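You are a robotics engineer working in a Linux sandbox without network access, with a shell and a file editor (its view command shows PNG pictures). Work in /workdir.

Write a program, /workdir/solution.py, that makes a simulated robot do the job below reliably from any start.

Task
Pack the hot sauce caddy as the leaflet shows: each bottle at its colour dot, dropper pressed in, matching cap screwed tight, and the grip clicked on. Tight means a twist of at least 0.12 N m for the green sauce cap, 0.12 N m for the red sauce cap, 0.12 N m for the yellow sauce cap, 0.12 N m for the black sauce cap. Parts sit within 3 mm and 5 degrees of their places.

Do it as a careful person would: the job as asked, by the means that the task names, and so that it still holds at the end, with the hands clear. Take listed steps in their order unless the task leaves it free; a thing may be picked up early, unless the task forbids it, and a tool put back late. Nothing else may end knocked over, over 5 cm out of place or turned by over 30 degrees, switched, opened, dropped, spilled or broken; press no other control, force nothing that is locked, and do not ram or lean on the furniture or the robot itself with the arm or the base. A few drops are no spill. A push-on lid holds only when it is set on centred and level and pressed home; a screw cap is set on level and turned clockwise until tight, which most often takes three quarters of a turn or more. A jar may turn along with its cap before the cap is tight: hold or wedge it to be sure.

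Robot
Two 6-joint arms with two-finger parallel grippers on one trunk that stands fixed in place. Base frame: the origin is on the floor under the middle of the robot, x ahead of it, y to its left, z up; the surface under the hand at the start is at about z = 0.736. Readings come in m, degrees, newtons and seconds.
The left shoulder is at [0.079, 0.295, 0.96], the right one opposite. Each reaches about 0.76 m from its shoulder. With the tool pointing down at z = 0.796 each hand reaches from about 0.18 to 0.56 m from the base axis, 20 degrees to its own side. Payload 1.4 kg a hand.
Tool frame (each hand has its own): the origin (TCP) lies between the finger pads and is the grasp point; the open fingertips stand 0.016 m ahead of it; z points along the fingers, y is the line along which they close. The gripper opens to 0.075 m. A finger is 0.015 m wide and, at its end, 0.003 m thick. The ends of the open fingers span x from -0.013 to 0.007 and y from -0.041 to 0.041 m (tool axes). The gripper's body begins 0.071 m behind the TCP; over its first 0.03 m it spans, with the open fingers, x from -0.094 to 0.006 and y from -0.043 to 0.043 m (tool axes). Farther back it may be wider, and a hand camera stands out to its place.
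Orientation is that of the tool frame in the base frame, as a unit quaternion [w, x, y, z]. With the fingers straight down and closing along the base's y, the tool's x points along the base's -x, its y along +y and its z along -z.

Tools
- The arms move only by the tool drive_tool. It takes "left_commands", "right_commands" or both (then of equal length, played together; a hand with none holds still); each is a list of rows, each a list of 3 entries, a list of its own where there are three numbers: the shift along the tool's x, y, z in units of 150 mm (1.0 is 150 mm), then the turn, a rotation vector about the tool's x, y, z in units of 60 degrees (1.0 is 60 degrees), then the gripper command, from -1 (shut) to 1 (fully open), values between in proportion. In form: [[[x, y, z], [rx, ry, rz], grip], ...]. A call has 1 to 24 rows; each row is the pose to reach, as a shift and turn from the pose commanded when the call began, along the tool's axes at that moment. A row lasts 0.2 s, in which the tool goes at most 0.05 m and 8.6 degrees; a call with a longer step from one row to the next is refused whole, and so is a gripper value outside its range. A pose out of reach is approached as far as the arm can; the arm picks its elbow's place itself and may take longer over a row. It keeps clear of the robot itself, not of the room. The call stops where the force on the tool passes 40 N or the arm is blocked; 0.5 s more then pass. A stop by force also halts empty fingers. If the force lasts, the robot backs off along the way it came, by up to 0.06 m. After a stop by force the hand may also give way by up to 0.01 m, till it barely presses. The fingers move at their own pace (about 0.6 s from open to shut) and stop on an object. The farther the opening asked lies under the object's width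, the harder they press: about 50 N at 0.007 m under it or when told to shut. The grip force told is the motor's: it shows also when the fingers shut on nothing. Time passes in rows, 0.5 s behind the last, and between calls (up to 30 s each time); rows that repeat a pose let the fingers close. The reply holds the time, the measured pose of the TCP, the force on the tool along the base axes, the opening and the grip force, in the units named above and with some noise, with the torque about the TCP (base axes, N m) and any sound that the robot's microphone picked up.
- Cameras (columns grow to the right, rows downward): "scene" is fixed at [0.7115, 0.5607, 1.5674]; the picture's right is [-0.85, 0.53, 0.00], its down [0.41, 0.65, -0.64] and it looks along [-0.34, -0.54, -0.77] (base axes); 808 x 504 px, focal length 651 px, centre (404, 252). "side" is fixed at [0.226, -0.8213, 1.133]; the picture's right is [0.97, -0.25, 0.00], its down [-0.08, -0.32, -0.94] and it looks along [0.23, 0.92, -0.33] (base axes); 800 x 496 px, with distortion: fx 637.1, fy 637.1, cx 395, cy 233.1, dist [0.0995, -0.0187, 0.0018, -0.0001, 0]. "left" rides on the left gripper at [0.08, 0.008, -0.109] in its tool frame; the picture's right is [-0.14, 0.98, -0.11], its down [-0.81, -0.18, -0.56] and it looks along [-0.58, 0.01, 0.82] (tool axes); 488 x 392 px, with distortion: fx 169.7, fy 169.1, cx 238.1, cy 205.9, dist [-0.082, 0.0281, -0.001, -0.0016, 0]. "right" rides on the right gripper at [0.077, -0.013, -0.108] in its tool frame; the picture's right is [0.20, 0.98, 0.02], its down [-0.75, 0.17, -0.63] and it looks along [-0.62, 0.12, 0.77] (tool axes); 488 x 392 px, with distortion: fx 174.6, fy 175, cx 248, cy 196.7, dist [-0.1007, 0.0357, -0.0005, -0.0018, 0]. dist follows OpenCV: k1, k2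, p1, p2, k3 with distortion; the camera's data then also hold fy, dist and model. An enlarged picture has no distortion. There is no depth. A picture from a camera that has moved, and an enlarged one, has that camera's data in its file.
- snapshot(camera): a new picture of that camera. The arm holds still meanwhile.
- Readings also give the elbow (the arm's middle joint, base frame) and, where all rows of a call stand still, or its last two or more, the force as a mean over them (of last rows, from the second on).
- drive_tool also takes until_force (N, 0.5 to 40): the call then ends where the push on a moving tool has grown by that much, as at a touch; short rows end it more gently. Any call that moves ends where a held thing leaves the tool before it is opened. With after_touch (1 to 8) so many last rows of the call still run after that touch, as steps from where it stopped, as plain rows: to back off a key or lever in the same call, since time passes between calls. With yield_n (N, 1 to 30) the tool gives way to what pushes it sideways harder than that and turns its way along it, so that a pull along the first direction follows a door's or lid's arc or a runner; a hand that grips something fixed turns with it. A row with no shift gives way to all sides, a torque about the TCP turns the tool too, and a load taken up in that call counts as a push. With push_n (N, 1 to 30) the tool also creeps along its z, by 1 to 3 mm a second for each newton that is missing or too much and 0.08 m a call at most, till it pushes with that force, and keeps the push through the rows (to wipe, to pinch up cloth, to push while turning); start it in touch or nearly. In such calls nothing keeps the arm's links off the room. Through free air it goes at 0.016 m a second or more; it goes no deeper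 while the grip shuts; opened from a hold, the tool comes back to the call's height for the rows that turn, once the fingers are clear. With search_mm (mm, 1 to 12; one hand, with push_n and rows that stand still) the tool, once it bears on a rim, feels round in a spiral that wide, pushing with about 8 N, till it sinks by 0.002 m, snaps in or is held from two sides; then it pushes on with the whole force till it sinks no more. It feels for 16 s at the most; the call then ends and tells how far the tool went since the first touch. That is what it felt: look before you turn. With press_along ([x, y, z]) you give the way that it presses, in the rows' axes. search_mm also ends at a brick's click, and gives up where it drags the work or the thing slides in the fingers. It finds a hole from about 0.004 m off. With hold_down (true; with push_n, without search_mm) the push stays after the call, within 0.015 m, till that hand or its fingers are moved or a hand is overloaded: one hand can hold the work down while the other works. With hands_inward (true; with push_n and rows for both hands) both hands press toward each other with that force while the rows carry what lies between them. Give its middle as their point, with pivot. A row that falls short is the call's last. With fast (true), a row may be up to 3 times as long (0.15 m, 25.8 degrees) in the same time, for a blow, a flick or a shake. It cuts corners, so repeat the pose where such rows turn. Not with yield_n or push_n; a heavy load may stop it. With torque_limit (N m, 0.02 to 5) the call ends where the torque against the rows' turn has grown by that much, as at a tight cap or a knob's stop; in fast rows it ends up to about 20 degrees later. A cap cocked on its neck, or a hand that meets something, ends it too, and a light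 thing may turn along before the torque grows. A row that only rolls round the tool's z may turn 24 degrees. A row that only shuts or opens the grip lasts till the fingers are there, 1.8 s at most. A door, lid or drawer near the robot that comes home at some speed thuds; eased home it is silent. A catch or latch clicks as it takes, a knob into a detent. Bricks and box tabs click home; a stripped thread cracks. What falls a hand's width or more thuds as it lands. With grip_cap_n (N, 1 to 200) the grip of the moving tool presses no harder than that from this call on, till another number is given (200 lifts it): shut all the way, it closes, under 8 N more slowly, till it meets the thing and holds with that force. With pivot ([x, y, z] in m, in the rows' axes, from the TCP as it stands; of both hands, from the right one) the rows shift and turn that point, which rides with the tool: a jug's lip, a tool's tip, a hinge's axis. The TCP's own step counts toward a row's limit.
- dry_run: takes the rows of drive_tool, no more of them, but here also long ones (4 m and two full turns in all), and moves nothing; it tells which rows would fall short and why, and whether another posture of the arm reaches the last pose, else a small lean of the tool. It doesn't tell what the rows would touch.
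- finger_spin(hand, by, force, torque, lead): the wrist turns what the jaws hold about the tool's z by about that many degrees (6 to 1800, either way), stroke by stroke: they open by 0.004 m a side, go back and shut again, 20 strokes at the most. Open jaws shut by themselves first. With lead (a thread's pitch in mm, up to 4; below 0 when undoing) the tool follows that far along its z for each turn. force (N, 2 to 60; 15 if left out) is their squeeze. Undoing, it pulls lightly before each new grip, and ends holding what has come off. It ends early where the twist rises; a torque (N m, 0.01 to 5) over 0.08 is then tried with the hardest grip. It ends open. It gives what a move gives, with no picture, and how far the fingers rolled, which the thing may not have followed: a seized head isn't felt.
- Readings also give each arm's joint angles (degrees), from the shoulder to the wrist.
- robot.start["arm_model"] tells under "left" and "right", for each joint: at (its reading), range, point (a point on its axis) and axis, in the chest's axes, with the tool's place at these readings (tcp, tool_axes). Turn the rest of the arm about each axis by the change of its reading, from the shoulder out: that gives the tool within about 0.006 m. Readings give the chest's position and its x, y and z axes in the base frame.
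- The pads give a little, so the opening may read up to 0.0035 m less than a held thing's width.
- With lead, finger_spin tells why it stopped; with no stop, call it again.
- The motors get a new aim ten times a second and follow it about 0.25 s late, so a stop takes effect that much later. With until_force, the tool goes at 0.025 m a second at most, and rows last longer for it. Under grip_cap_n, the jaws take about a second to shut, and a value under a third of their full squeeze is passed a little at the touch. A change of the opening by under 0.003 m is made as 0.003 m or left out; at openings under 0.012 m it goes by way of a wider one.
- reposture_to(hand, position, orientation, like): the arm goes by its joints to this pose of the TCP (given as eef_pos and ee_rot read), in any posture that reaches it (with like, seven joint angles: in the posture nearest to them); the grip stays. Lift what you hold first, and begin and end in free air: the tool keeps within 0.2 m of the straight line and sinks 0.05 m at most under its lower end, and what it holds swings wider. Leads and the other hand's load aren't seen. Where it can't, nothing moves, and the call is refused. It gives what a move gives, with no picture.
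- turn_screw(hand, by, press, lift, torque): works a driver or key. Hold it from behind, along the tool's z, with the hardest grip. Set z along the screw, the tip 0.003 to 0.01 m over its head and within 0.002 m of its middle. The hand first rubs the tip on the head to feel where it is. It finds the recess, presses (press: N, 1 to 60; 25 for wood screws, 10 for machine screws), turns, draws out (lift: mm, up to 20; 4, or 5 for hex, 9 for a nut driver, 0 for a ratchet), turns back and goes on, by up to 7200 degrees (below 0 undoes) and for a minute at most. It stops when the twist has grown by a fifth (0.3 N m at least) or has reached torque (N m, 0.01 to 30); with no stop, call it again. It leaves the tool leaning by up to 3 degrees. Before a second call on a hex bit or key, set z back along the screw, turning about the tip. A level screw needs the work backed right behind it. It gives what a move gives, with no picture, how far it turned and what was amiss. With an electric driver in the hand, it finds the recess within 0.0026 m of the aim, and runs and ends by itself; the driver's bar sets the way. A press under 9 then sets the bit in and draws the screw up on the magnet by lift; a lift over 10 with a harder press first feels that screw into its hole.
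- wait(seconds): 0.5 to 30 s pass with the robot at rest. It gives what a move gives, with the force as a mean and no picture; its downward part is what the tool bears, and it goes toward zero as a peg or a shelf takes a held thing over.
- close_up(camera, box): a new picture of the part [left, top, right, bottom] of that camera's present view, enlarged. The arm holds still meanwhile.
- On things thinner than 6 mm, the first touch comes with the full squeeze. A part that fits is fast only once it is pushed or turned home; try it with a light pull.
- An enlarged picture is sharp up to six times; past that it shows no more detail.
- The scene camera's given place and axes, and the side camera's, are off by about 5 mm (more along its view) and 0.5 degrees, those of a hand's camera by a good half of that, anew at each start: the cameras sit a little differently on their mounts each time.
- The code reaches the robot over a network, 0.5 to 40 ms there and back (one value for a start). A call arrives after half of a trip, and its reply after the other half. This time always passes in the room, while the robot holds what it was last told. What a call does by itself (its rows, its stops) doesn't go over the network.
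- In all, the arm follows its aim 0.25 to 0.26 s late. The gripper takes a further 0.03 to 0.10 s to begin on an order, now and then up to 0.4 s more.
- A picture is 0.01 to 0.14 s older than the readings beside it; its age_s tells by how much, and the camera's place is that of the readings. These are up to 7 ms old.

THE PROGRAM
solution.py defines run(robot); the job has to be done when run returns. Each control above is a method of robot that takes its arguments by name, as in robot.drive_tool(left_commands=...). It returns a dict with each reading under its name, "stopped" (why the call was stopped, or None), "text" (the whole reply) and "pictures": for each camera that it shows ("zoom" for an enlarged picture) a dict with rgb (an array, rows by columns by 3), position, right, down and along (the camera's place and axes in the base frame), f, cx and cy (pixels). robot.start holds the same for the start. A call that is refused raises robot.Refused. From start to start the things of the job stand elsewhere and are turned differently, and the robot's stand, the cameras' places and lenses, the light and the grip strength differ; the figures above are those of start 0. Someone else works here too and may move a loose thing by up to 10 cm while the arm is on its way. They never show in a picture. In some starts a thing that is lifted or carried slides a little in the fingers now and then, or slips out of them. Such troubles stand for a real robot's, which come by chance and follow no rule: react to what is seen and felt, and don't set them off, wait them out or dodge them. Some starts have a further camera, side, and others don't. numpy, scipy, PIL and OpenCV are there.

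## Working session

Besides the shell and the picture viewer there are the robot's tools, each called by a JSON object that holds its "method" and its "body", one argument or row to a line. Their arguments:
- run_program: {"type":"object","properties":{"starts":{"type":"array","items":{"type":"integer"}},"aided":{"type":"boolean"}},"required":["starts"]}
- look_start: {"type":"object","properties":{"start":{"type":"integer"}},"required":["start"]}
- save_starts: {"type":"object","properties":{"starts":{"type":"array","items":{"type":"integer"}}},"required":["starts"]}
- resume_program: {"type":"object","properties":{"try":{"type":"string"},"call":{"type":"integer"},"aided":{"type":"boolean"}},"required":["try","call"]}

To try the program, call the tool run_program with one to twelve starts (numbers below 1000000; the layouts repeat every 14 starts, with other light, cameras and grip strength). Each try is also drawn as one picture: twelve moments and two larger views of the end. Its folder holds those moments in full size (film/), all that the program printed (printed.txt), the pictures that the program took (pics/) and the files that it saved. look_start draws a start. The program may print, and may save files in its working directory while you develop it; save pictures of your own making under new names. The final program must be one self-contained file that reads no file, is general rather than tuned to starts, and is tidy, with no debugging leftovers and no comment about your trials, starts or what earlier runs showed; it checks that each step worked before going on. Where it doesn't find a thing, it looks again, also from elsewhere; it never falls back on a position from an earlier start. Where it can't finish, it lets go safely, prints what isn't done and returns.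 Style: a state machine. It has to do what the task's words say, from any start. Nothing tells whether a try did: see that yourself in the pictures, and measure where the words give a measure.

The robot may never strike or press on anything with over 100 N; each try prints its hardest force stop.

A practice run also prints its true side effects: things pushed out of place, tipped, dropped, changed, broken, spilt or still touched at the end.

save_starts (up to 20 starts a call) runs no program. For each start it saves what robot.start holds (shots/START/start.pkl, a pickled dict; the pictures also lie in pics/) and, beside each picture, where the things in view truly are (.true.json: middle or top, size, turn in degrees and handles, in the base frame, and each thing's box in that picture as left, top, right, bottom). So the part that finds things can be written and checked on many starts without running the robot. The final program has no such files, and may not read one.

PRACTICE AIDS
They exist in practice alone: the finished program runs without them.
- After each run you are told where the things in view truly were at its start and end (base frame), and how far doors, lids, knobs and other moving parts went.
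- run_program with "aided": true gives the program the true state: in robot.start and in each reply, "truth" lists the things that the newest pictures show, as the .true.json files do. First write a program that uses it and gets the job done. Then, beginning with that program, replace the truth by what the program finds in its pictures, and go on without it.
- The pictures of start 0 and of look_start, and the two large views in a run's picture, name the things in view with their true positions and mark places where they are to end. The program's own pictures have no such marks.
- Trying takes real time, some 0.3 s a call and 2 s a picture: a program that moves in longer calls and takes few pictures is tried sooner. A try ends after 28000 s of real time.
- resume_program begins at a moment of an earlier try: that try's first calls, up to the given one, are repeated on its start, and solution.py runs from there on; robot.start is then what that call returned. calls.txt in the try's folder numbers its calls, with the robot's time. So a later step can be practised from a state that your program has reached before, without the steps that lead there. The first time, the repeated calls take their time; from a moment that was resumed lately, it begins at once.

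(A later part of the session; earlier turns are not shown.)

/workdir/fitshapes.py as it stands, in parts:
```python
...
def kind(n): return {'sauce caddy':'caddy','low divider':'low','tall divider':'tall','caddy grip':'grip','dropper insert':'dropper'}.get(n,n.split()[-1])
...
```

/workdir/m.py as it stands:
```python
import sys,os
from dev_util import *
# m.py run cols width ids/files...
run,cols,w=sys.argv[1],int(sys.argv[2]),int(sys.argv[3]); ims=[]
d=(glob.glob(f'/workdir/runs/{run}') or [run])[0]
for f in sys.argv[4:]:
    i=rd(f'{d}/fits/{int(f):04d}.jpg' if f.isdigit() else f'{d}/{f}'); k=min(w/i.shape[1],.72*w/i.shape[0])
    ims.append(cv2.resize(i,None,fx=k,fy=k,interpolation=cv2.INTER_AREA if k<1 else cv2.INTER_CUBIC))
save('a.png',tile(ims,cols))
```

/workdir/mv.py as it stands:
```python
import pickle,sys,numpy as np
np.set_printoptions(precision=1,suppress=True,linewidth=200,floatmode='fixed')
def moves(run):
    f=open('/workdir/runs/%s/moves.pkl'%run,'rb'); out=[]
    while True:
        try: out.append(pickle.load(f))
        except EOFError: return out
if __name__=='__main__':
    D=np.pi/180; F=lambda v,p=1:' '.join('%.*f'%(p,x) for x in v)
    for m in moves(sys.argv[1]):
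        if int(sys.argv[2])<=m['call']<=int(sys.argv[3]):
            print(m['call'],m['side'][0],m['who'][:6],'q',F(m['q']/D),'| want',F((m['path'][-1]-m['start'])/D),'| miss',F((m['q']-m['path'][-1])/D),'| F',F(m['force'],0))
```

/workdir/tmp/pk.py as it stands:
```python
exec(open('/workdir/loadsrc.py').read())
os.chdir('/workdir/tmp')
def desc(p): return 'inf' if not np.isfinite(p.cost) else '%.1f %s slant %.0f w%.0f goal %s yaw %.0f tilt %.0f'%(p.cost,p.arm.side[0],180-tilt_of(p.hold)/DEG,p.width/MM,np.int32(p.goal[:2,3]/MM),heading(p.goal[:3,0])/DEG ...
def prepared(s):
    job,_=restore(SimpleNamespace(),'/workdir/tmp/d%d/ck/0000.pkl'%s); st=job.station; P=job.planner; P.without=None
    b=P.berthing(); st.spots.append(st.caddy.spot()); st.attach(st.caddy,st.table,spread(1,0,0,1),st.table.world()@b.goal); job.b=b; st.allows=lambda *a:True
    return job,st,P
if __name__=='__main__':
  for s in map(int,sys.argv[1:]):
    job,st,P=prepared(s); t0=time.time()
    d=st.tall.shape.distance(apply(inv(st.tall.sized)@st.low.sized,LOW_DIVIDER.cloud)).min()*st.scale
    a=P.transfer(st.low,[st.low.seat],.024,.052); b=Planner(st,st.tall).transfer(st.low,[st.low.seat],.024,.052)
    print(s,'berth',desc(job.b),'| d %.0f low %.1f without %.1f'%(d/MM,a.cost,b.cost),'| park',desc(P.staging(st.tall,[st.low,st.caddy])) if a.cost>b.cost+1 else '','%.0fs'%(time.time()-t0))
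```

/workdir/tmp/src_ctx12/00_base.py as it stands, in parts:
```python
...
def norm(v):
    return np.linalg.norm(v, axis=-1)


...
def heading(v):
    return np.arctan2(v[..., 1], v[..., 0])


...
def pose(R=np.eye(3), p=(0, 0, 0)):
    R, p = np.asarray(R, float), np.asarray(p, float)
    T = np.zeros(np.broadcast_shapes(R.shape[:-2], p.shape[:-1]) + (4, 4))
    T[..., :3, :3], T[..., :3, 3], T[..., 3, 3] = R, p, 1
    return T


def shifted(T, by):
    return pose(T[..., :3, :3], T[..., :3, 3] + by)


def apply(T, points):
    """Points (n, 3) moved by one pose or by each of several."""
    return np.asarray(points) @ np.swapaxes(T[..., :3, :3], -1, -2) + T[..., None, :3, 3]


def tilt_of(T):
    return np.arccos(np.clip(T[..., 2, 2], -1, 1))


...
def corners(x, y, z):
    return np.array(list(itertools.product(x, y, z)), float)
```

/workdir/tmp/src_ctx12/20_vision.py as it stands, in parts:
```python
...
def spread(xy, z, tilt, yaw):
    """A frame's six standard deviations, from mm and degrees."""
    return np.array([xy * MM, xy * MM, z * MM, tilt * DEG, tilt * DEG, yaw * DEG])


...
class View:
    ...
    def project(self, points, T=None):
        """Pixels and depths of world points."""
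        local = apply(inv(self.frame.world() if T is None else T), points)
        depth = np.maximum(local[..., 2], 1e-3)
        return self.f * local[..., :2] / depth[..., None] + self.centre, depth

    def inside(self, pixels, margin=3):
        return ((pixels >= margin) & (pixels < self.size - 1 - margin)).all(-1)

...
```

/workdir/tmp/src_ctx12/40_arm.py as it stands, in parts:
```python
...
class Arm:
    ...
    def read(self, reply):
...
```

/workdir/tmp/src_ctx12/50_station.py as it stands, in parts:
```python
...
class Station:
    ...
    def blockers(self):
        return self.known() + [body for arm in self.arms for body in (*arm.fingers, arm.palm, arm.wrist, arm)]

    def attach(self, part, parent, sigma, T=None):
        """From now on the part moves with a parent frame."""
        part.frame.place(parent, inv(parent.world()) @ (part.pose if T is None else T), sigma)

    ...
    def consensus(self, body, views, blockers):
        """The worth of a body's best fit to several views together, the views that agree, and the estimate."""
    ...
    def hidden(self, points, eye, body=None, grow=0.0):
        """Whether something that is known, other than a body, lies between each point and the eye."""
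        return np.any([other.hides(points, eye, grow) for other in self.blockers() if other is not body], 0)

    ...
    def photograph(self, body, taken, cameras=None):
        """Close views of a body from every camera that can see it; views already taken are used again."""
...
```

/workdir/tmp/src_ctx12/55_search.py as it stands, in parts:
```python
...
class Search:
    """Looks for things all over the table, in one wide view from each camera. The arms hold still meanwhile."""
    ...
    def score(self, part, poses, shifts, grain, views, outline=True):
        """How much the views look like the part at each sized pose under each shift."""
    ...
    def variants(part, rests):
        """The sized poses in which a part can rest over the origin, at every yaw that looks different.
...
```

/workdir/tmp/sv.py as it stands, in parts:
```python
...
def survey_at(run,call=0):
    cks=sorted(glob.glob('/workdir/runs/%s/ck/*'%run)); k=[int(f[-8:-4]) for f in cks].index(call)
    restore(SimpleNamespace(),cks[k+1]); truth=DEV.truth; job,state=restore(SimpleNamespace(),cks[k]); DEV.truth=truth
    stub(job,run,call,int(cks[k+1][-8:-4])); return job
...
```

```bash
cd /workdir && sed -n 150,402p src/20_vision.py
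```

```text
def likeness(rgb, tint):
    """How much colours look like a tint, from 0 to 1."""
    mean, sigma = np.float32(TINTS[tint])
    ratios = np.log(np.float32(rgb) + 15) @ np.float32([[1, 0, 0.5], [-1, 1, 0.5], [0, -1, 0]])
    return np.exp(-0.5 * np.sum(((ratios - mean) / sigma) ** 2, -1))


class View:
    """A picture without distortion, and the frame of the camera that took it."""

    BINS = 12

    def __init__(self, picture, frame):
        self.frame, self.rgb, self.f = frame, np.ascontiguousarray(picture["rgb"]), picture["f"]
        self.centre = np.array([picture["cx"], picture["cy"]]) - 0.5
        if picture.get("dist") is not None:
            K = np.array([[self.f, 0, self.centre[0]], [0, self.f, self.centre[1]], [0, 0, 1]])
            lens = K.copy()
            lens[1, 1] = picture["fy"]
            self.rgb = cv2.undistort(self.rgb, lens, np.array(picture["dist"], float), None, K)
        self.size = np.array(self.rgb.shape[1::-1])
        self._ridges, self._tints = {}, {}

    @cached_property
    def tone(self):
        return cv2.GaussianBlur(22 * np.sqrt(self.rgb.astype(np.float32) + 12), (0, 0), 0.8)

    @property
    def eye(self):
        return self.frame.world()[:3, 3]

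    def project(self, points, T=None):
        """Pixels and depths of world points."""
        local = apply(inv(self.frame.world() if T is None else T), points)
        depth = np.maximum(local[..., 2], 1e-3)
        return self.f * local[..., :2] / depth[..., None] + self.centre, depth

    def inside(self, pixels, margin=3):
        return ((pixels >= margin) & (pixels < self.size - 1 - margin)).all(-1)

    def shows(self, pixels):
        """Whether each of a grid of pixels is on the picture, of which a wide view may leave parts blank."""
        return cv2.remap(self.rgb, pixels, None, cv2.INTER_NEAREST).max(-1) > 6

    def steps(self, pixels, normals, reach):
        """Offsets and strengths of the sharp changes of colour along each normal."""
        k = np.arange(-reach - 4, reach + 5)
        across = np.array([-2.0, 0, 2.0])[:, None, None, None] * (normals[:, ::-1] * [1, -1])[:, None]
        grid = (pixels[:, None] + k[:, None] * normals[:, None] + across).astype(np.float32)
        colours = cv2.remap(self.tone, grid.reshape(-1, len(k), 2), None, cv2.INTER_LINEAR,
                            borderMode=cv2.BORDER_REPLICATE).reshape(3, -1, len(k), 3).mean(0)
        slope = norm(colours[:, 2:] - colours[:, :-2]) / 2
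        before, here, after = slope[:, 2:-4], slope[:, 3:-3], slope[:, 4:-2]
        strength = here - np.minimum(slope[:, :-6], slope[:, 6:])
        strength[(here < before) | (here <= after)] = 0
        fraction = (after - before) / np.maximum(2 * (2 * here - before - after), 1e-6)
        return k[4:-4] + np.clip(fraction, -0.5, 0.5), strength

    @staticmethod
    def shrunken(picture, shrink):
        return cv2.resize(picture, None, fx=1 / shrink, fy=1 / shrink, interpolation=cv2.INTER_AREA)

    def ridges(self, shrink):
        """For each direction, how much every pixel of a shrunken picture is an edge across it, in percent."""
        if shrink not in self._ridges:
            even = odd = 0
            for channel in cv2.split(self.shrunken(self.tone, shrink)):
                gx, gy = (cv2.Scharr(channel, cv2.CV_32F, *d, scale=1 / 32) for d in ((1, 0), (0, 1)))
                even, odd = even + gx * gx - gy * gy, odd + 2 * gx * gy
            power = np.hypot(even, odd) + 1e-6
            maps = self._ridges[shrink] = np.zeros((self.BINS, *np.add(power.shape, 2)), np.int8)
            for layer, a in zip(maps, np.arange(self.BINS) * 2 * np.pi / self.BINS):
                agreement = (even * np.float32(np.cos(a)) + odd * np.float32(np.sin(a))) / power
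                response = np.clip(300 * agreement - 180, 0, 100) * power / (power + 40)
                layer[1:-1, 1:-1] = cv2.GaussianBlur(response, (0, 0), 0.7) - cv2.blur(response, (13, 13)) * 0.7
        return self._ridges[shrink]

    def tinted(self, shrink, tint):
        """How much every pixel of a shrunken picture has a tint, in percent."""
        self._tints = {key: kept for key, kept in self._tints.items() if key[1] == tint}
        if (shrink, tint) not in self._tints:
            strips = np.array_split(self.shrunken(self.rgb, shrink), 16)
            self._tints[shrink, tint] = np.pad(np.vstack([np.int8(100 * likeness(s, tint)) for s in strips]), 1)[None]
        return self._tints[shrink, tint]

    def sample(self, maps, shrink, points, layers, shifts):
        """The mean of shrunken maps over each set of world points, under each shift of the points."""
        T, (height, width) = self.frame.world(), maps.shape[1:]
        lens = np.diag([self.f / shrink, self.f / shrink, 1])
        lens[2, :2] = (self.centre + 0.5) / shrink + 1
        points, shifts = (np.float32(np.moveaxis(p @ T[:3, :3] @ lens, -1, 0)).copy() for p in (points - T[:3, 3], shifts))
        means = np.zeros((points.shape[1], shifts.shape[1]), np.float32)
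        starts = np.broadcast_to(np.int32(layers * height * width), points.shape[1:])
        count = 40000 // (points.shape[2] * shifts.shape[1]) + 1
        for first in range(0, len(means), count):
            some = slice(first, first + count)
            x, y, depth = points[:, some, :, None] + shifts[:, None, None]
            depth = np.maximum(depth, 1e-3)
            cells = np.int32((x / depth).clip(0, width - 1)) + width * np.int32((y / depth).clip(0, height - 1))
            means[some] = maps.take(cells + starts[some, :, None]).sum(1, np.int16)
        return means / (100 * points.shape[2])

    def edge_score(self, pixels, normals, shifts, shrink):
        """The mean edge response of an outline under each shift, in shrunken pixels."""
        maps = self.ridges(shrink)
        bins = np.round(heading(normals) / np.pi * self.BINS).astype(int) % self.BINS
        cells = np.round((pixels + 0.5) / shrink + 0.5).astype(np.int32)
        x = np.clip(cells[:, 0] + shifts[:, :1], 0, maps.shape[2] - 1)
        y = np.clip(cells[:, 1] + shifts[:, 1:], 0, maps.shape[1] - 1)
        return maps[bins, y, x].mean(1) / 100


class Trace:
    """The edges of one body that one view should show, and the changes of colour near them."""

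    def __init__(self, view, body, blockers=(), margin=3):
        self.view, self.body = view, body
        eye, sized = view.eye, body.sized
        local_eye = apply(inv(sized), [eye])[0]
        points, tangents = body.shape.edges(local_eye)
        ids = np.flatnonzero(~body.shape.hides(points, local_eye, -0.12 * MM))
        whole = max(len(ids), 1)
        world = apply(sized, points)
        pixels, depth = view.project(world)
        run = view.project(world + 1e-4 * tangents @ sized[:3, :3].T)[0] - pixels
        self.length = norm(run) * depth / (1e-4 * view.f)
        ids = ids[view.inside(pixels[ids], margin) & (depth[ids] > 0.02) & (self.length[ids] > 0.15)]
        for other in blockers:
            if other is not body and len(ids):
                ids = ids[~other.hides(world[ids] + 3 * MM * unit(eye - world[ids]), eye, 0.7 * MM)]
        self.ids, self.share = ids, len(ids) / whole
        self.points, self.pixels, self.depth = points[ids], pixels[ids], depth[ids]
        self.normals = unit(run[ids, ::-1] * [1, -1])

    def search(self, reach):
        self.offsets, strength = self.view.steps(self.pixels, self.normals, reach)
        self.quality = np.where(strength > 1.2, strength / (np.abs(strength) + 7), 0)

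    def motion(self):
        """How the estimator's errors move (six rows) and grow (one row) the body before the camera."""
        M = np.pad(self.body.frame.twist() - self.view.frame.twist(), ((0, 1), (0, 0)))
        M[6, 0] = self.body.shape.scaled
        return M

    def flow(self):
        """The points' pixels and depths now, and how the pixels change with each row of the motion."""
        T, sized = self.view.frame.world(), self.body.sized
        world = apply(sized, self.points)
        pixels, depth = self.view.project(world, T)
        pull = self.view.f * T[:3, :2].T - (pixels - self.view.centre)[:, :, None] * T[:3, 2]
        pull /= depth[:, None, None]
        growth = pull @ (world - sized[:3, 3])[:, :, None]
        return pixels, depth, np.concatenate([pull, np.cross(world[:, None], pull), growth], -1)

    def equations(self, width):
        """Information and pull of the likeliest edges; merit tells how much of the outline is borne out."""
        pixels, depth, flow = self.flow()
        gaps = self.offsets - ((pixels - self.pixels) * self.normals).sum(1)[:, None]
        likelihood = self.quality * np.exp(-0.5 * (gaps / width) ** 2)
        best = np.arange(len(gaps)), likelihood.argmax(1)
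        self.merit = np.mean(np.minimum(likelihood[best] / 0.35, 1)) - 0.12 * (1 - self.share)
        weight = likelihood[best] / (0.5 ** 2 + (0.35 * MM * self.view.f / depth) ** 2) * min(1, 60 / len(gaps))
        J, M = np.einsum("ij,ijk->ik", self.normals, flow), self.motion()
        return M.T @ (J.T * weight @ J) @ M, M.T @ (J.T @ (weight * gaps[best]))

    def guesses(self, count=3):
        """The likeliest errors of the estimate, found by sliding the outline, and their coarseness in pixels."""
        estimator, M = self.body.frame.estimator, self.motion()
        values, vectors = np.linalg.eigh(M @ estimator.P @ M.T)
        roots, vectors = np.sqrt(values[values > 1e-13]), vectors[:, values > 1e-13]
        few = slice(None, None, len(self.ids) // 130 + 1)
        pixels, normals, flow = self.pixels[few], self.normals[few], self.flow()[2][few] @ (vectors * roots)
        drift = flow.mean(0)
        undo = np.linalg.pinv(drift)
        in_place = np.eye(len(roots)) - undo @ drift
        warp = np.sqrt(np.mean(np.sum((np.einsum("ij,ijk->ik", normals, flow) @ in_place) ** 2, 1)))
        reach, extent = 3.5 * norm(drift), norm(np.ptp(pixels, axis=0))
        if reach.max() < 3 and warp < 1:
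            return []
        shrink = max(1, round(min(max(reach.max() / 22, warp / 2.5, extent / 160), extent / 30)))
        xs, ys = (np.arange(-n, n + 1) for n in np.minimum(reach / shrink + 1, 45).astype(int))
        shifts = np.stack(np.meshgrid(xs, ys), -1).reshape(-1, 2).astype(np.int32)
        distance = np.sum(shifts @ inv(drift @ drift.T / shrink ** 2 + 0.3 * np.eye(2)) * shifts, 1)
        shifts, distance = shifts[distance < 14], distance[distance < 14]
        draws = int(np.clip(14 * (warp / shrink) ** 2, 1, 70))
        samples = np.random.default_rng(0).normal(size=(draws, len(roots))) @ in_place
        samples[0] = 0
        scores = np.array([self.view.edge_score(pixels + flow @ z, normals, shifts, shrink)
                           - 0.002 * (z @ z + distance) for z in samples])
        best, found = scores.max(0), []
        top, undo = best.max(), drift.T @ inv(drift @ drift.T + 0.1 * shrink ** 2 * np.eye(2))
        while len(found) < count and best.max() >= min(0.65 * top, top):
            k = best.argmax()
            z = samples[scores[:, k].argmax()] + undo @ shifts[k] * shrink
            found.append((estimator.kept + estimator.P @ M.T @ (vectors / roots) @ z, shrink))
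            best[norm(shifts - shifts[k]) < 3] = -9
        return found


class Camera:
    """One of the robot's cameras, and the frame that tells where it truly is."""

    def __init__(self, robot, name, frame):
        self.robot, self.name, self.frame = robot, name, frame
        picture = robot.start["pictures"][name]
        self.size = np.array(picture["rgb"].shape[1::-1])
        self.f, self.centre = picture["f"], np.array([picture["cx"], picture["cy"]])
        self.bulge = picture["dist"][:2] if picture.get("dist") is not None else (0, 0)

    def pixels(self, local):
        """Where points in the camera's axes show in its plain picture."""
        flat = local[..., :2] / np.maximum(local[..., 2:], 1e-6)
        r2 = np.minimum(np.sum(flat ** 2, -1), 3)[..., None]
        return self.f * flat * (1 + self.bulge[0] * r2 + self.bulge[1] * r2 ** 2) + self.centre

    def box_around(self, points, pad=0.0):
        """The part of the camera's view that holds the points, or None."""
        local = apply(inv(self.frame.world()), points)
        local = local[local[:, 2] > 0.3 * norm(local)]
        if not len(local):
            return None
        pixels = self.pixels(local)
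        per_metre = self.f / local[:, 2].mean()
        low = np.clip(pixels.min(0) - pad * per_metre, 0, self.size)
        high = np.clip(pixels.max(0) + pad * per_metre, 0, self.size)
        if (high - low).min() < 6:
            return None
        span = self.size * np.clip(((high - low) / self.size).max(), max(1 / 6, per_metre / 4500), 1)
        low = np.clip((low + high - span) / 2, 0, self.size - span)
        return [int(v) for v in (*low, *(low + span))]

    def shoot(self, box):
        return View(self.robot.close_up(camera=self.name, box=box)["pictures"]["zoom"], self.frame)

    def panorama(self, points):
        """One wide view of the points, joined from enlarged pictures; None if the camera sees few of them."""
        tiles, local = 2 if self.f > 0.5 * self.size[0] else 4, apply(inv(self.frame.world()), points)
        span, pixels = self.size / (0.9 * tiles + 0.1), self.pixels(local)
        local = local[((pixels > 0) & (pixels < self.size)).all(1)]
        if len(local) < 20:
            return None
        views = [self.shoot([int(v) for v in (*low, *(low + span))])
                 for low in itertools.product(*np.linspace(0, self.size - span, tiles).T)
                 if ((pixels > low) & (pixels < low + span)).all(1).any()]
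        f = self.f * self.size[0] / span[0]
        flat = f * local[:, :2] / local[:, 2:]
        low, size = flat.min(0) - 20, np.ptp(flat, axis=0).astype(int) + 40
        rgb = np.zeros((*size[::-1], 3), np.uint8)
        for view in views:
            M = np.column_stack([np.eye(2) * f / view.f, -view.centre * f / view.f - low])
            cv2.warpAffine(view.rgb, M, size.tolist(), rgb, cv2.INTER_LINEAR, cv2.BORDER_TRANSPARENT)
        return View({"rgb": rgb, "f": f, "cx": 0.5 - low[0], "cy": 0.5 - low[1]}, self.frame)
```

```bash
cd /workdir && python m.py 046_start43 4 380 300 301 302 303 329 330 331 348 349 334 353 354
```

```text
(no output)
```

View /workdir/tmp/a.png

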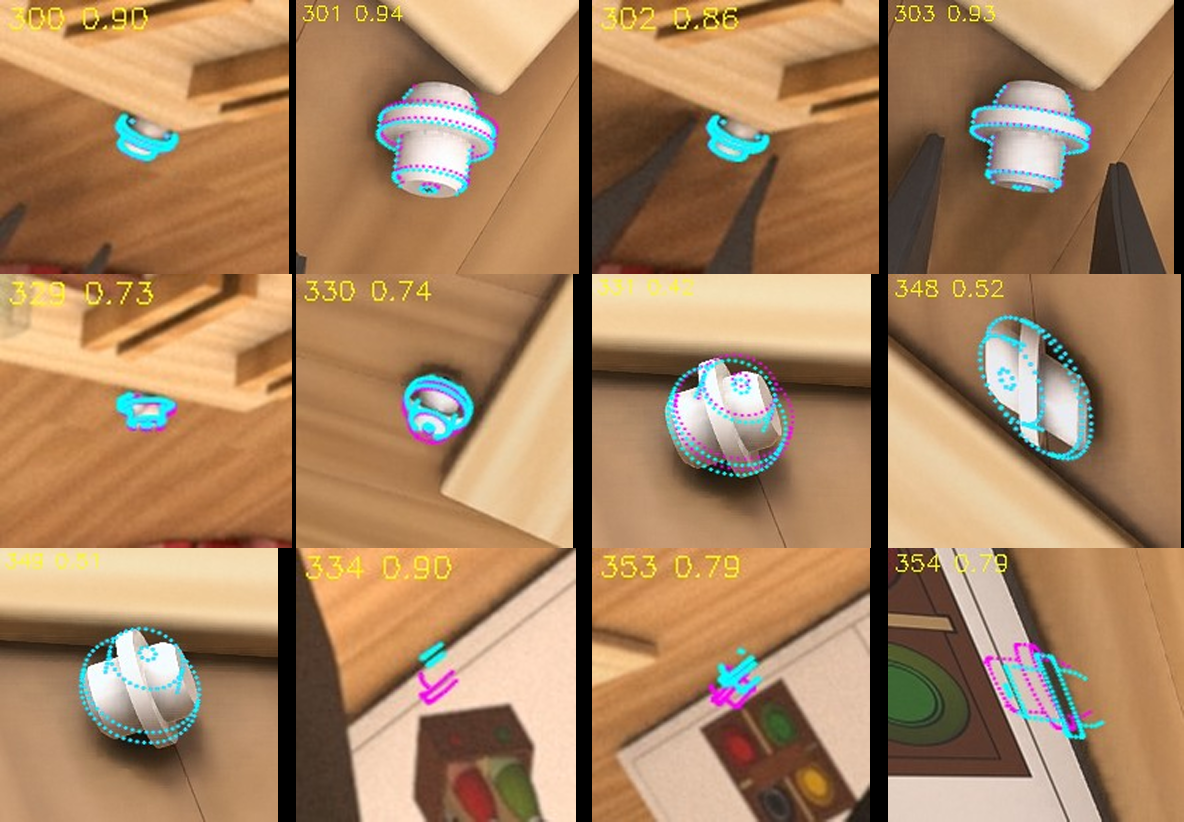

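```bash
cd /workdir && cat src/60_plan.py
```

```text
# ---------------------------------------------------------------- planning

ROOMY, TAKING_GAP, LEAVING_GAP, RETURN_GAP = 0.03, 0.016, 0.008, 0.006
STROKE_STEP, RELEASE_COST = 5 * DEG, 40
BEST_REACH = 0.39  # how far ahead both hands have the most freedom at the height of the caps


def lifted(tools, height):
    """Tool poses moved as nearly upward as goes without moving along the line of closing."""
    closing = tools[..., :3, 1]
    return shifted(tools, height * unit(UP - closing * closing[..., 2:]))


def elbow_room(spines, other):
    """How far an arm in each posture is from where the robot would stop it for the other arm's sake."""
    return norm(spines[..., :9, None, :] - other[:8]).min((-1, -2)) - 0.172


def longest_run(flags):
    """The indices of the longest unbroken run of true flags in a ring."""
    breaks = np.flatnonzero(~np.r_[False, flags, flags, False])
    k = np.diff(breaks).argmax()
    return np.arange(breaks[k], breaks[k + 1] - 1) % len(flags)


class Planner:
    """Chooses grasps and paths that the arms can reach and that touch nothing."""

    def __init__(self, station, without=None):
        self.station, self.without = station, without

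    def obstacles(self, arm, ignore=()):
        """The trunk and all that is known but for some parts, the arm's load, and what sits on them."""
        spared = [arm.held, self.without, *ignore]
        return [self.station.trunk] + [part for part in self.station.known() if not part.rides_on(spared)]

    def clearance(self, points, obstacles, margins=0.0, table=True):
        """For each set of points, the least room between them and the table or an obstacle."""
        room = np.minimum(points[..., 2] - self.station.level * table, 2 * ROOMY)
        for body in obstacles:
            sized = body.sized
            box = apply(sized, body.shape.vertices)
            low, high = box.min(0) - 1.4 * ROOMY, box.max(0) + 1.4 * ROOMY
            near = np.nonzero((points[..., 1] > low[1]) & (points[..., 1] < high[1]) & (points[..., 2] < high[2]))
            inside = ((points[near] > low) & (points[near] < high)).all(-1)
            near = tuple(index[inside] for index in near)
            for first in range(0, inside.sum(), 20000):
                some = tuple(index[first:first + 20000] for index in near)
                room[some] = np.minimum(room[some], body.shape.distance(apply(inv(sized), points[some])))
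        return np.minimum((room - margins).min(-1), ROOMY)

    def rate(self, arm, tools, opening, obstacles, lift, most=60):
        """The cost of having the hand at each pose and raising it from there.

        It is infinite where the hand can't be, and for all but the likeliest poses of each row.
        """
        q = arm.rough_solve(np.stack([tools, lifted(tools, lift)]))
        slack, (_, _, elbow, _, yaw, roll) = arm.slack(q), np.moveaxis(q[0], -1, 0)
        cost = np.tensordot((1.5, 0.7), 0.012 / (np.maximum(slack, 0) + 0.012), 1)
        cost += 4 * np.maximum(1.1 - elbow, 0) ** 2 + 0.3 * (yaw - np.pi / 2) ** 2 + 0.25 * (yaw - np.pi / 2) ** 6
        cost += 0.08 * roll ** 2
        for T in self.station.mishaps:
            cost += 2 * np.exp(-np.sum(((tools - T) / [0.6, 0.6, 0.6, 0.05]) ** 2, (-1, -2)))
        cost[slack.min(0) < 0] = np.inf
        cost[cost.argsort().argsort() >= most] = np.inf
        able = np.isfinite(cost)
        if able.any():
            points = arm.hand_cloud(q[:, able], opening)
            from_pads = norm(apply(inv(tools[able][0]), points[0, 0])[:, ::2])
            room = self.clearance(points, obstacles, np.interp(from_pads, (0.02, 0.07), (0, 4 * MM))).min(0)
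            cost[able] += np.where(room > 0, 0.006 / (np.abs(room) + 0.002), np.inf)
        return cost

    def holds(self, arm, part, grasp, poses, gap, lift):
        """For each pose of a part, the cost of the best way to have a grasp on it, and the tool in the part's axes."""
        holds = part.kind.turns @ grasp.tool(part.scale)
        tools, opening = np.asarray(poses)[:, None] @ holds, min(grasp.width * part.scale + gap, WIDEST)
        cost = self.rate(arm, tools, opening, self.obstacles(arm, [part]), lift, 60 // len(poses) + 2)
        lever = np.cross((part.kind.cloud.mean(0) - grasp.point) @ grasp.R, [0, 1, 0])
        cost += (part.kind.weight * tools[..., 2, :3] @ lever / 0.05) ** 2
        return cost.min(1), holds[cost.argmin(1)]

    def transfer(self, part, goals, rise, drop, penalties=0, grasps=None):
        """The arm and grasp that take a part from where it is to the best of some goals, and the cost.

        The goal is given in the table's frame.
        """
        best = SimpleNamespace(cost=np.inf)
        for grasp, arm in itertools.product(sorted(grasps or part.kind.grasps, key=lambda g: g.cost), self.station.arms):
            if grasp.cost + np.min(penalties) >= best.cost:
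                break
            (taking,), (hold,) = self.holds(arm, part, grasp, [part.pose], TAKING_GAP, rise)
            if grasp.cost + taking < best.cost:
                cost = grasp.cost + taking + self.holds(arm, part, grasp, goals, LEAVING_GAP, drop)[0] + penalties
                if cost.min() < best.cost:
                    best = SimpleNamespace(cost=cost.min(), arm=arm, hold=hold, width=grasp.width * part.scale,
                                           rise=rise, goal=inv(self.station.table.world()) @ goals[cost.argmin()])
        return best

    def delivery(self, part):
        """The transfer of a part straight to its seat."""
        rise, drop = (2 * MM, 0.01) if part.entered else (part.kind.rise, part.depth + 0.004)
        capped = any(cap.base is part and cap.tight for cap in self.station.caps)
        goals = shifted(part.seat, part.releases[:, None] * UP)
        return self.transfer(part, goals, rise, drop, RELEASE_COST * part.releases, CAPPED_GRASPS if capped else None)

    def effort(self, part):
        """About what it costs to get a part to its seat, straight or by a detour."""
        return min(self.delivery(part).cost, 6 + self.transfer(part, [part.pose], part.kind.rise, 0).cost)

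    def leaving(self, arm, goals, drop):
        """The cost of setting an arm's load down as it is held: at each goal, in each of its turns."""
        tools = np.reshape(goals, (-1, 1, 4, 4)) @ arm.held.kind.turns @ inv(arm.held.frame.local())
        return self.rate(arm, tools, arm.gap + LEAVING_GAP, self.obstacles(arm), drop, 60 // (len(goals) + 1) + 3)

    def seating(self, arm):
        """The cost of letting an arm's load go in its seat: at each height, in each of its turns."""
        part, heights = arm.held, arm.held.releases[:, None]
        return self.leaving(arm, shifted(part.seat, heights * UP), part.depth) + RELEASE_COST * heights

    def room_for(self, part, poses, others):
        """How far a part would be from the other things at each pose."""
        others = [other for other in others if other is not part]
        return np.concatenate([self.clearance(apply(some, part.kind.cloud * part.scale), others, table=False)
                               for some in np.array_split(poses, len(poses) // 250 + 1)])

    def overhang(self, spots):
        """How far spots lie outside the area that the things on the table span."""
        things = [apply(part.sized, part.shape.vertices) for part in self.station.known() if part.kind is not LEAFLET]
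        hull = ConvexHull(np.vstack(things)[:, :2]).equations
        return (spots[:, :2] @ hull[:, :2].T + hull[:, 2]).max(1)

    def berthing(self):
        """The transfer of the caddy to a free place on the table where both hands can work on it."""
        station = self.station
        x, y, yaw = corners(np.arange(-4, 7) / 100, np.arange(-24, 25) / 200, np.arange(-24, 25, 6) * DEG).T
        poses = pose(rot(2, yaw), np.column_stack([x + BEST_REACH, y, 0 * x + station.level]))
        cost = (x / 0.03) ** 2 + (y / 0.08) ** 2 + (yaw / (14 * DEG)) ** 2
        cost += (np.maximum(self.overhang(poses[:, :3, 3]) + 0.03, 0) / 0.01) ** 2
        cost += np.interp(self.room_for(station.caddy, poses, station.known()), (0, 0.004, 0.012, 0.03), (50, 5, 1, 0))
        chosen = np.argsort(cost)[:30]
        return self.transfer(station.caddy, poses[chosen], 0.018, 0.015, cost[chosen])

    def stops(self, part, most_tilt=np.inf, shun=()):
        """Poses in which a part can be put aside, well away from some parts.

        They are on the bare table or where it or something else has stood. The tall divider is never stood up.
        """
        station, kind, known, random = self.station, part.kind, self.station.known(), np.random.default_rng(0)
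        bare, former = station.workspace(0.035), station.spots + [part.spot()] * (part.frame.parent is station.table)
        places = (bare[self.overhang(bare) < -0.02], known), (former, [other for other in known if other.kind.grasps])
        stops = []
        for rest in [R for R in kind.rests[kind is TALL_DIVIDER:] if tilt_of(R) < most_tilt]:
            yaws = np.arange(12) * np.pi / 6 if abs(rest[2, 2]) < 0.99 else np.arange(1 if kind.round else 4) * np.pi / 4
            resting, free = np.array([kind.resting(R, part.scale, kind.cloud.mean(0)) for R in rot(2, yaws) @ rest]), []
            for spots, others in places:
                poses = shifted(resting, np.reshape(spots, (-1, 1, 3))).reshape(-1, 4, 4)
                free += [T for T in poses[self.room_for(part, poses, others) > 0.012]
                         if all(norm((T[:3, 3] - other.centre)[:2]) > 0.125 for other in shun)]
            stops += sorted(free, key=lambda T: abs(T[0, 3] - BEST_REACH) + 0.1 * random.random())[:50]
        return np.reshape(stops, (-1, 4, 4))

    def staging(self, part, shun=()):
        """The transfer of a part to a free spot from which it gets to its seat in one or two more."""
        station, stops = self.station, self.stops(part, tilt_of(part.pose) + 20 * DEG, shun)
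        if not len(stops):
            return SimpleNamespace(cost=np.inf)
        costs = np.array([self.holds(arm, part, grasp, [*stops, part.seat], TAKING_GAP, 0.025)[0] + grasp.cost / 2
                          for grasp, arm in itertools.product(part.kind.grasps, station.arms)])
        hops = (costs[:, :-1, None] + costs[:, None]).min(0) + 2
        onward = np.minimum(hops[:, -1], (hops[:, :-1] + hops[:, -1]).min(1))
        plan = self.transfer(part, stops, part.kind.rise, 0.015, onward)
        if np.isinf(plan.cost) and part.kind.small:
            plan = self.transfer(part, np.array([self.leaning(part, T) for T in stops]), part.kind.rise, 0.015, onward)
        return plan

    @staticmethod
    def leaning(part, T):
        """A pose from which a small part tips back into a resting one when it is let go."""
        points, leaned = part.kind.cloud * part.scale, T @ pose(lying(25))
        return shifted(leaned, (apply(T, points)[:, 2].min() - apply(leaned, points)[:, 2].min()) * UP)

    def strokes(self, arm, cap, ignore):
        """For each grasp on a cap, with more and with less room to spare: its cost, tool poses clockwise round the
        origin, the joints and the hand's points when the cap is screwed down, and at which poses the hand is free."""
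        turns = pose(rot(2, np.arange(0, -2 * np.pi, -STROKE_STEP)))
        places = apply(cap.base.sized, np.outer((SCREWED_DOWN, cap.fitting.height + 3), UP * MM))
        for grasp in CAP_GRASPS:
            tools = turns @ grasp.tool(cap.scale)
            q = arm.rough_solve(shifted(tools, places[:, None]))
            points, able = arm.hand_cloud(q[0], grasp.width * cap.scale + RETURN_GAP), arm.slack(q).min(0) > 0
            room = np.zeros(len(tools))
            room[able] = self.clearance(points[able], self.obstacles(arm, ignore))
            for margin, risk in ((3 * MM, 0), (MM, 2.5)):
                yield 14 * (grasp.slant - 0.24) ** 2 + risk, tools, q[0], points, room > margin

    def screwing(self, cap):
        """How one hand holds a bottle and the other turns its cap, and the cost."""
        station, best, bottle = self.station, SimpleNamespace(cost=np.inf), cap.base
        width, tops = SHOULDER_GRASPS[0].width * bottle.scale, [part for part in station.parts if part.base is bottle]
        holds = np.array([pose(rot(2, np.arange(72) * 5 * DEG)) @ grasp.tool(bottle.scale) for grasp in SHOULDER_GRASPS])
        for turner, holder in itertools.permutations(station.arms):
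            costs = self.rate(holder, bottle.pose @ holds, width + TAKING_GAP, self.obstacles(holder, [bottle]), 0.04, 12)
            strokes = list(self.strokes(turner, cap, tops)) if np.isfinite(costs).any() else ()
            for holding, hold in zip(costs[np.isfinite(costs)], holds[np.isfinite(costs)]):
                q = holder.rough_solve(bottle.pose @ hold)
                hand = holder.hand_at(q, width)
                for turning, tools, path, points, free in strokes:
                    room = elbow_room(turner.spine(path), holder.spine(q))
                    free = free & (room > -0.04)
                    if holding + turning + 40 / np.clip(free.sum() - 1, 1, 18) >= best.cost:
                        continue
                    free[free] = self.clearance(points[free], hand) > 5 * MM
                    for run in (longest_run(flags)[:19] for flags in (free, free & (room > 0.02))):
                        cost = holding + turning + 40 / max(len(run) - 1, 1) + 40 * np.max(0.04 - room[run], initial=0)
                        if len(run) > 4 and cost < best.cost and station.allows(holder, q, path[run]):
                            best = SimpleNamespace(cost=cost, arm=holder, hold=hold, width=width,
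                                                   turner=turner, stroke=tools[run])
        return best

    def vantage(self, arm, points, not_near=()):
        """Joints that keep an arm aside and out of the fixed cameras' sight, with its own camera on the points."""
        station, camera = self.station, self.station.cameras[arm.side]
        x, y, z, yaw, slant, roll = np.random.default_rng(0).uniform(
            (0.2, 0.3, 0.25, -0.8, 0, -0.5), (0.4, 0.53, 0.4, 1.2, 0.9, 1.6), (2500, 6)).T
        q = arm.joints_for(pose(rot(2, yaw * arm.sign) @ DOWN @ rot(1, -slant) @ rot(2, -roll * arm.sign),
                                np.column_stack([x, -y * arm.sign, z + station.level])))
        q = q[(arm.slack(q) > 2 * DEG) & (q[:, 1] > -18 * DEG) & (np.abs(arm.spine(q)[..., 1]).min(1) > 0.29)]
        mount = arm.mount.local()
        in_tool = apply(inv(arm.predict(q)), points)
        local = apply(inv(mount), in_tool)
        pixels = camera.pixels(local)
        seen = ((pixels > 15) & (pixels < camera.size - 15)).all(-1)
        for body in (*arm.fingers, arm.palm):
            eye, *ends = apply(inv(body.offset), np.vstack([mount[:3, 3], in_tool[seen]]))
            seen[seen] = ~body.shape.hides(np.array(ends), eye, 8 * MM)
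        worth = (seen * np.minimum(0.4 / norm(local), 1) ** 2).mean(1)
        for fixed in station.fixed_cameras():
            eye = fixed.frame.world()[:3, 3]
            spine = arm.spine(q) - eye
            aside = np.sum(spine ** 2, -1)[..., None] - (spine @ unit(points - eye).T) ** 2
            worth -= (aside < 0.075 ** 2).any(1).mean(1)
        for eye in not_near:
            worth -= np.exp(-(norm(apply(arm.predict(q), [mount[:3, 3]])[:, 0] - eye) / 0.09) ** 2)
        return q[worth.argmax()]

    def raised(self, arm, q, height, nearer=0.0):
        """Joints that hold the hand higher, and nearer if asked. Where the arm's reach ends, it leans, then comes nearer."""
        T, steps = lifted(arm.predict(q), height) @ pose(p=PAD), np.arange(60)[:, None]
        inward = unit((arm.base - T[:3, 3]) * [1, 1, 0])
        leans = to_matrix(np.minimum(steps, 12) * DEG * np.cross(UP, inward))
        shifts = (nearer + 0.005 * np.maximum(steps - 12, 0)) * inward
        options = pose(leans @ T[:3, :3], T[:3, 3] + shifts) @ pose(p=-PAD)
        _, _, elbow, wrist, _, _ = arm.rough_solve(options).T
        able = (elbow > min(q[2], arm.LOW[2] + arm.SPARE[2])) & ((wrist < arm.HIGH[3] - DEG) | (steps[:, 0] >= 12))
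        return arm.nearest(options[able.argmax()])

    def waypoints(self, arm, ends):
        """Joints over both ends of a move, and scattered round the way between them."""
        over = [self.raised(arm, q, *detour) for q in ends
                for detour in itertools.product((0.03, 0.06, 0.1, 0.15, 0.21), (0, 0.04))]
        shares, *shifts = np.random.default_rng(len(self.station.mishaps)).uniform(
            (-0.4, -0.12, -0.09, 0), (1.4, 0.09, 0.09, 0.2), (50, 4)).T
        between = arm.predict(ends[0] + np.outer(np.clip(shares, 0, 1), ends[1] - ends[0]))
        return np.vstack([over, np.clip(arm.rough_solve(shifted(between, np.transpose(shifts))),
                                        arm.LOW + arm.SPARE, arm.HIGH - arm.SPARE)])

    def route(self, arm, goal):
        """Joint waypoints to a goal: a short way on which the hand and its load keep well clear of everything."""
        other, ends = self.station.partner(arm), np.array([arm.q, goal])
        obstacles, at_ends = self.obstacles(arm) + other.hand_at(other.q, other.gap), arm.cloud(ends)
        crowded = min(elbow_room(arm.spine(ends), other.spine(other.q)).min() - 0.01, 0)

        def room(q, points):
            return np.minimum(self.clearance(points, obstacles), elbow_room(arm.spine(q), other.spine(other.q)) - crowded)

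        def toll(a, b):
            q = np.linspace(a, b, int(arm.sweep(a, b) / 0.012) + 2)
            points = arm.cloud(q)
            free, away = room(q, points), norm(points - at_ends[:, None]).min(-1)
            least = [np.interp(d, (0.02, 0.06, 0.15), (r, max(r, 0), 4 * MM)) for d, r in zip(away, granted)]
            if (free < np.min(least, 0)).any():
                return np.inf
            return 10 * arm.sweep(a, b) * np.mean(np.maximum(1 - free / 0.026, 0) ** 2)

        granted, nodes = np.minimum(room(ends, at_ends) - 2 * MM, 4 * MM), self.waypoints(arm, ends)
        nodes = np.vstack([ends, nodes[room(nodes, arm.cloud(nodes)) > granted.min()]])
        cost, checked = arm.sweep(nodes, nodes[:, None]) + 0.04, np.eye(len(nodes), dtype=bool)
        for _ in range(600):
            remaining, onward = dijkstra(cost * np.where(checked, 1, 1.15), indices=1, return_predecessors=True)
            if np.isinf(remaining[0]):
                break
            way = [0]
            while way[-1] != 1:
                way.append(onward[way[-1]])
            legs = [leg for leg in zip(way, way[1:]) if not checked[leg]]
            if not legs:
                debug("route", arm.side, "cost %.2f" % remaining[0], room(ends, at_ends) / MM, _, np.array(way))  # DEV
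                return nodes[way[1:]]
            a, b = min(legs, key=cost.__getitem__)
            cost[a, b] = cost[b, a] = cost[a, b] + toll(nodes[a], nodes[b])
            checked[a, b] = checked[b, a] = True
        debug("route", arm.side, "NONE", room(ends, at_ends) / MM, _)  # DEV
        raise Trouble(f"the {arm.side} arm has no free way")
```

```bash
cd /workdir && python mv.py 046_start43 683 698; grep -n "settle" runs/046_start43/log.txt | tail -2; cat tmp/why.py; grep -h "TROUBLE" runs/04[3-6]*/log.txt | sed 's/\[[0-9]*\]//' | sort | uniq -c | sort -rn
```

```text
683 r glide q -16.6 67.1 46.8 51.9 78.0 54.0 | want 1.6 7.1 -10.8 6.0 3.0 3.8 | miss 0.1 -0.3 0.8 -1.0 0.3 -0.0 | F -5 1 0
684 r glide q -16.3 71.9 42.9 51.1 77.8 54.3 | want 0.4 4.5 -3.8 -0.5 -0.3 0.5 | miss -0.1 0.2 -0.1 -0.3 0.1 -0.2 | F -6 2 1
687 r settle q -16.8 71.9 41.6 51.6 77.1 53.8 | want -0.5 0.0 0.0 0.3 -0.9 -0.6 | miss 0.1 0.1 -1.3 0.3 0.2 0.1 | F 2 -1 -0
688 r settle q -16.5 70.1 45.8 49.5 77.4 53.5 | want 0.4 -0.9 2.5 -1.3 0.3 -0.3 | miss -0.1 -1.0 1.6 -0.8 0.0 -0.0 | F 6 -2 -1
689 r settle q -16.6 70.2 46.0 48.7 76.9 53.7 | want 0.0 0.4 0.0 -0.5 -0.3 0.2 | miss -0.1 -0.3 0.2 -0.3 -0.2 -0.0 | F -5 1 1
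690 r settle q -16.3 70.3 45.3 49.2 77.8 53.7 | want 0.4 0.0 0.0 0.2 0.9 0.0 | miss -0.1 0.1 -0.7 0.2 -0.1 0.0 | F 2 -1 0
692 r settle q -16.4 71.4 44.0 49.9 77.4 53.4 | want -0.0 0.9 -1.2 1.2 -0.6 -0.2 | miss 0.0 0.2 -0.1 -0.4 0.1 -0.1 | F -7 1 1
693 r settle q -16.7 71.3 43.8 50.6 76.6 53.4 | want -0.5 0.0 0.0 0.4 -0.9 0.0 | miss 0.2 -0.0 -0.2 0.2 0.0 0.0 | F -4 1 -0
694 r settle q -16.6 71.2 43.5 50.5 77.2 53.2 | want 0.0 0.0 0.0 0.0 0.8 -0.2 | miss 0.1 -0.1 -0.3 -0.1 -0.2 0.0 | F -4 0 0
695 r settle q -16.2 71.2 42.0 51.4 78.0 53.5 | want 0.4 0.0 0.0 0.4 0.9 0.3 | miss -0.1 -0.0 -1.6 0.5 -0.1 -0.1 | F -4 0 1
696 r settle q -16.7 71.2 43.8 50.9 77.3 53.8 | want -0.5 -0.2 2.2 -1.2 -0.7 0.2 | miss 0.0 0.1 -0.4 0.6 0.0 0.2 | F 5 -1 -0
348:[661]   settle [1.0 0.3]
366:[696]   settle [1.8 6.1 1.9 1.4 3.2 1.9 2.1 1.8 8.0 1.1]
import sys; A=sys.argv[1:]; sys.argv=sys.argv[:1]
exec(open('/workdir/tmp/pk.py').read())
def load(run,call):
    f=[f for f in sorted(glob.glob('/workdir/runs/%s/ck/*'%run)) if int(f[-8:-4])<=call][-1]
    job,_=restore(SimpleNamespace(),f); job.station.allows=lambda *a:True; return job,job.station,job.planner
def why(st,P,p,grasps=None):
  for a in st.arms:
    for g in grasps or p.kind.grasps:
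        T=p.pose@p.kind.turns@g.tool(p.scale); q=a.rough_solve(np.stack([T,lifted(T,p.kind.rise)])); s=a.slack(q).min(0); op=min(g.width*p.scale+TAKING_GAP,WIDEST)
        if s.max()<-6*DEG or T[0,2,2]>0: continue
        rows=[]
        for k in np.flatnonzero(s>-6*DEG):
            pts=a.hand_cloud(q[:,k],op); loc=apply(inv(T[k]),pts[0]); m=np.interp(norm(loc[:,::2]),(.02,.07),(0,.004)); best=(9,)
            for o in P.obstacles(a,[p])+[None]:
                d=((o.shape.distance(apply(inv(o.sized),pts.reshape(-1,3))).reshape(2,-1) if o else pts[...,2]-st.level)-m).min(0)
                best=min(best,(d.min(),str(o)[:12],tuple(np.int32(loc[d.argmin()]/MM).tolist())))
            rows.append((min(s[k]/DEG,best[0]/MM),s[k]/DEG,best,q[0,k]/DEG))
        r=max(rows,key=lambda r:r[0]); print(a.side[0],'w%.0f sl%.0f slack %.1f room %.1f'%(g.width/MM,g.slant/DEG,r[1],r[2][0]/MM),*r[2][1:],np.int32(r[3]))
if __name__=='__main__' and A:
    job,st,P=load(A[0],int(A[1])); p=[p for p in st.parts if str(p).endswith(A[2]) and not p.fitted][0]; print(versus(st,p),'level',st.level,'scale',st.scale); print(show(st.boards[0]),show(st.leaflet),st.arms[1].errors[:6]/DEG)
    why(st,P,p,p.kind.grasps[:10])
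    cv2.imwrite('a.png',topview(st,p))
     10  TROUBLE GRIP no hand can move the grip as it seems to lie
      7  TROUBLE DROPPERS no hand can move the dropper as it seems to lie
      7  TROUBLE CAPS the green cap isn't where it was
      6  TROUBLE DROPPERS the dropper isn't where it was
      4  TROUBLE BOTTLES the black bottle isn't where it was
      3  TROUBLE DROPPERS the fingers missed the dropper
      3  TROUBLE DROPPERS the dropper isn't in sight
      2  TROUBLE GRIP the grip isn't where it was
      2  TROUBLE DROPPERS the dropper is the other way round
      2  TROUBLE CAPS something holds the left hand back
      1  TROUBLE TIGHTEN the hands can't get at the black cap
      1  TROUBLE TIGHTEN something holds the right hand back
      1  TROUBLE GRIP the grip has been tried too often
      1  TROUBLE DROPPERS the dropper has been tried too often
      1  TROUBLE CAPS the left arm was stopped: stopped in row 7 (left hand): the held thing left the tool; the commanded pose is now the measured one
      1  TROUBLE CAPS the green cap has been tried too often
      1  TROUBLE CAPS the fingers missed the green cap
      1  TROUBLE BOTTLES the red bottle has been tried too often
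      1  TROUBLE BOTTLES the left arm was stopped: stopped in row 5 (left hand): the held thing left the tool; the commanded pose is now the measured one
```

```bash
cd /workdir && cat > tmp/rank.py <<'E'
import sys; __name__='y'; exec(open('/workdir/tmp/sv.py').read().split("if _m==")[0])
import time
_ref=Search.confirm
def confirm(self,part,poses):
    st=self.station
    if part.kind is DROPPER:
        c=apply(poses[0],[part.shape.centre])[0]
        t=min([t for t in DEV.truth if t['name']=='dropper insert'],key=lambda t:norm(t['centre']-c))
        tc=np.array(TC) if TC else np.array(t['centre'])
        if norm(tc-c)<.02 and (TC or t['tilt']>20):
            steps=np.arange(-2,3); shifts=corners(2*steps,2*steps,np.arange(6)*2.5)*MM+[*c[:2],st.level]
            views=[v for v in self.views if v.inside(v.project([c])[0])[0] and not st.hidden(np.array([c]),v.eye)[0]]
            V=shifted(self.variants(part,part.kind.rests),shifts[0]); S=self.score(part,V,shifts-shifts[0],part.kind.grain,views)
            P=shifted(V,(shifts-shifts[0])[S.argmax(1)]); S=S.max(1)
            sigma=spread(3,3,0.15/part.radius,0.2/part.radius); last=part.pose
            st.attach(part,st.table,sigma,P[0]/[*[part.scale]*3,1]); part.found=True; cv=st.photograph(part,[]); t0=time.process_time(); W=[]
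            S2=self.score(part,P,corners(steps,steps,steps)*MM,part.kind.grain/2,cv).max(1)
            for T in P:
                st.attach(part,st.table,sigma,T/[*[part.scale]*3,1]); w,a,x=st.consensus(part,cv,st.blockers())
                if a: st.estimator.x=x
                W.append((w,tilt_of(part.pose)/DEG,heading(part.pose[:3,2])/DEG)); st.estimator.x=st.estimator.kept
            W=np.array(W); o=np.argsort(-S); o2=np.argsort(-S2); b=W[:,0].argmax()
            print('  cand',c/MM,'true tilt',t['tilt'],'n',len(P),len(cv),'cpu %.1f'%(time.process_time()-t0),'best %.2f'%W[b,0],W[b,1:])
            print('    by pano ',' '.join('%.2f'%w for w in W[o,0][:16])); print('    by close',' '.join('%.2f'%w for w in W[o2,0][:16]))
            print('    others',sorted({(round(w,1),int(t/20)*20,int(h/30)*30) for w,t,h in W.tolist() if w>.6*W[b,0]})[::-1][:6])
            part.found=False; st.attach(part,st.table,sigma,last)
    _ref(self,part,poses)
Search.confirm=confirm
for run,call,TC in [('046_start43',c,(.577,-.370,.749)) for c in (710,786,848,910,969,1034)]+[('046_start43',0,0),('046_start38',0,0),('046_start52',0,0)]:
    print(run,call); job=survey_at(run,call); DEV.log=io.StringIO(); _survey(job)
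E
time python tmp/rank.py
```

```text
046_start43 710
  cand [ 578.7 -370.7  751.8] true tilt 118 n 37 3 cpu 15.4 best 1.00 [117.9 172.9]
    by pano  0.43 0.49 0.40 0.41 0.40 0.43 0.35 0.52 0.61 0.41 0.35 0.48 0.37 0.61 0.37 0.46
    by close 0.35 0.37 0.98 0.48 0.49 0.43 0.61 0.40 0.41 1.00 0.43 0.43 0.52 0.46 0.84 0.41
    others [(1.0, 100, 150), (0.9, 100, 150), (0.8, 60, 0), (0.7, 60, 0), (0.6, 140, 150), (0.6, 120, 0)]
046_start43 786
046_start43 848
046_start43 910
  cand [ 576.7 -368.7  752.0] true tilt 118 n 37 3 cpu 14.4 best 1.01 [117.8 172.4]
    by pano  0.31 0.43 0.76 0.43 0.76 0.34 0.33 0.00 0.40 0.24 0.18 1.01 0.00 1.01 0.32 0.00
    by close 1.01 0.76 1.01 0.34 0.43 0.76 0.36 0.43 0.32 0.31 0.40 0.27 0.00 0.00 0.00 0.18
    others [(1.0, 100, 150), (0.8, 60, 0), (0.7, 100, 150), (0.7, 60, 0)]
046_start43 969
  cand [ 576.7 -371.2  751.7] true tilt 118 n 37 3 cpu 15.0 best 1.07 [118.1 172.7]
    by pano  0.65 0.47 0.54 0.49 0.44 0.53 0.32 0.52 0.59 0.73 0.35 0.63 0.44 0.47 0.30 0.66
    by close 1.04 0.53 0.59 0.49 0.65 0.44 0.47 0.32 0.66 0.73 1.07 0.79 0.41 0.54 0.52 0.47
    others [(1.1, 100, 150), (1.0, 100, 150), (0.9, 120, 150), (0.8, 60, 0), (0.7, 100, -30), (0.7, 60, 0)]
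046_start43 1034
046_start43 0
  cand [ 608.7 -376.2  750.0] true tilt 50 n 37 2 cpu 8.1 best 0.80 [ 50.1 -86.1]
    by pano  0.73 0.74 0.80 0.70 0.73 0.57 0.65 0.38 0.65 0.80 0.43 0.53 0.69 0.42 0.29 0.23
    by close 0.73 0.74 0.73 0.70 0.69 0.65 0.80 0.80 0.57 0.65 0.53 0.38 0.78 0.71 0.43 0.42
    others [(0.8, 40, -60), (0.7, 120, 90), (0.7, 120, 60), (0.7, 120, 30), (0.7, 120, 0), (0.6, 40, -60)]
046_start38 0
  cand [436.2 -56.2 765.4] true tilt 50 n 39 4 cpu 17.5 best 1.35 [ 49.6 -47.3]
    by pano  1.26 0.31 0.29 1.35 0.00 0.26 0.45 0.46 1.34 0.38 0.50 0.58 0.30 0.90 0.30 0.34
    by close 1.26 1.35 0.30 0.31 0.38 0.50 0.26 0.90 0.45 0.41 0.00 0.29 1.34 0.46 0.58 1.06
    others [(1.3, 40, -30), (1.1, 120, 120), (1.0, 120, 120), (0.9, 120, 120)]
046_start52 0
  cand [435.7 -58.2 758.4] true tilt 50 n 39 3 cpu 13.2 best 1.19 [ 49.9 -47.6]
    by pano  1.18 0.74 1.01 1.07 1.17 1.19 0.21 0.22 0.54 0.56 0.20 1.04 0.00 0.00 0.39 0.31
    by close 1.18 1.01 1.17 1.07 0.74 1.19 0.19 0.54 1.05 0.45 0.22 0.21 0.00 0.56 0.24 0.20
    others [(1.2, 40, -30), (1.1, 120, 120), (1.0, 120, 120), (1.0, 40, -30), (0.7, 120, 120)]
real	2m51.280s
user	2m48.825s
sys	0m1.165s
```

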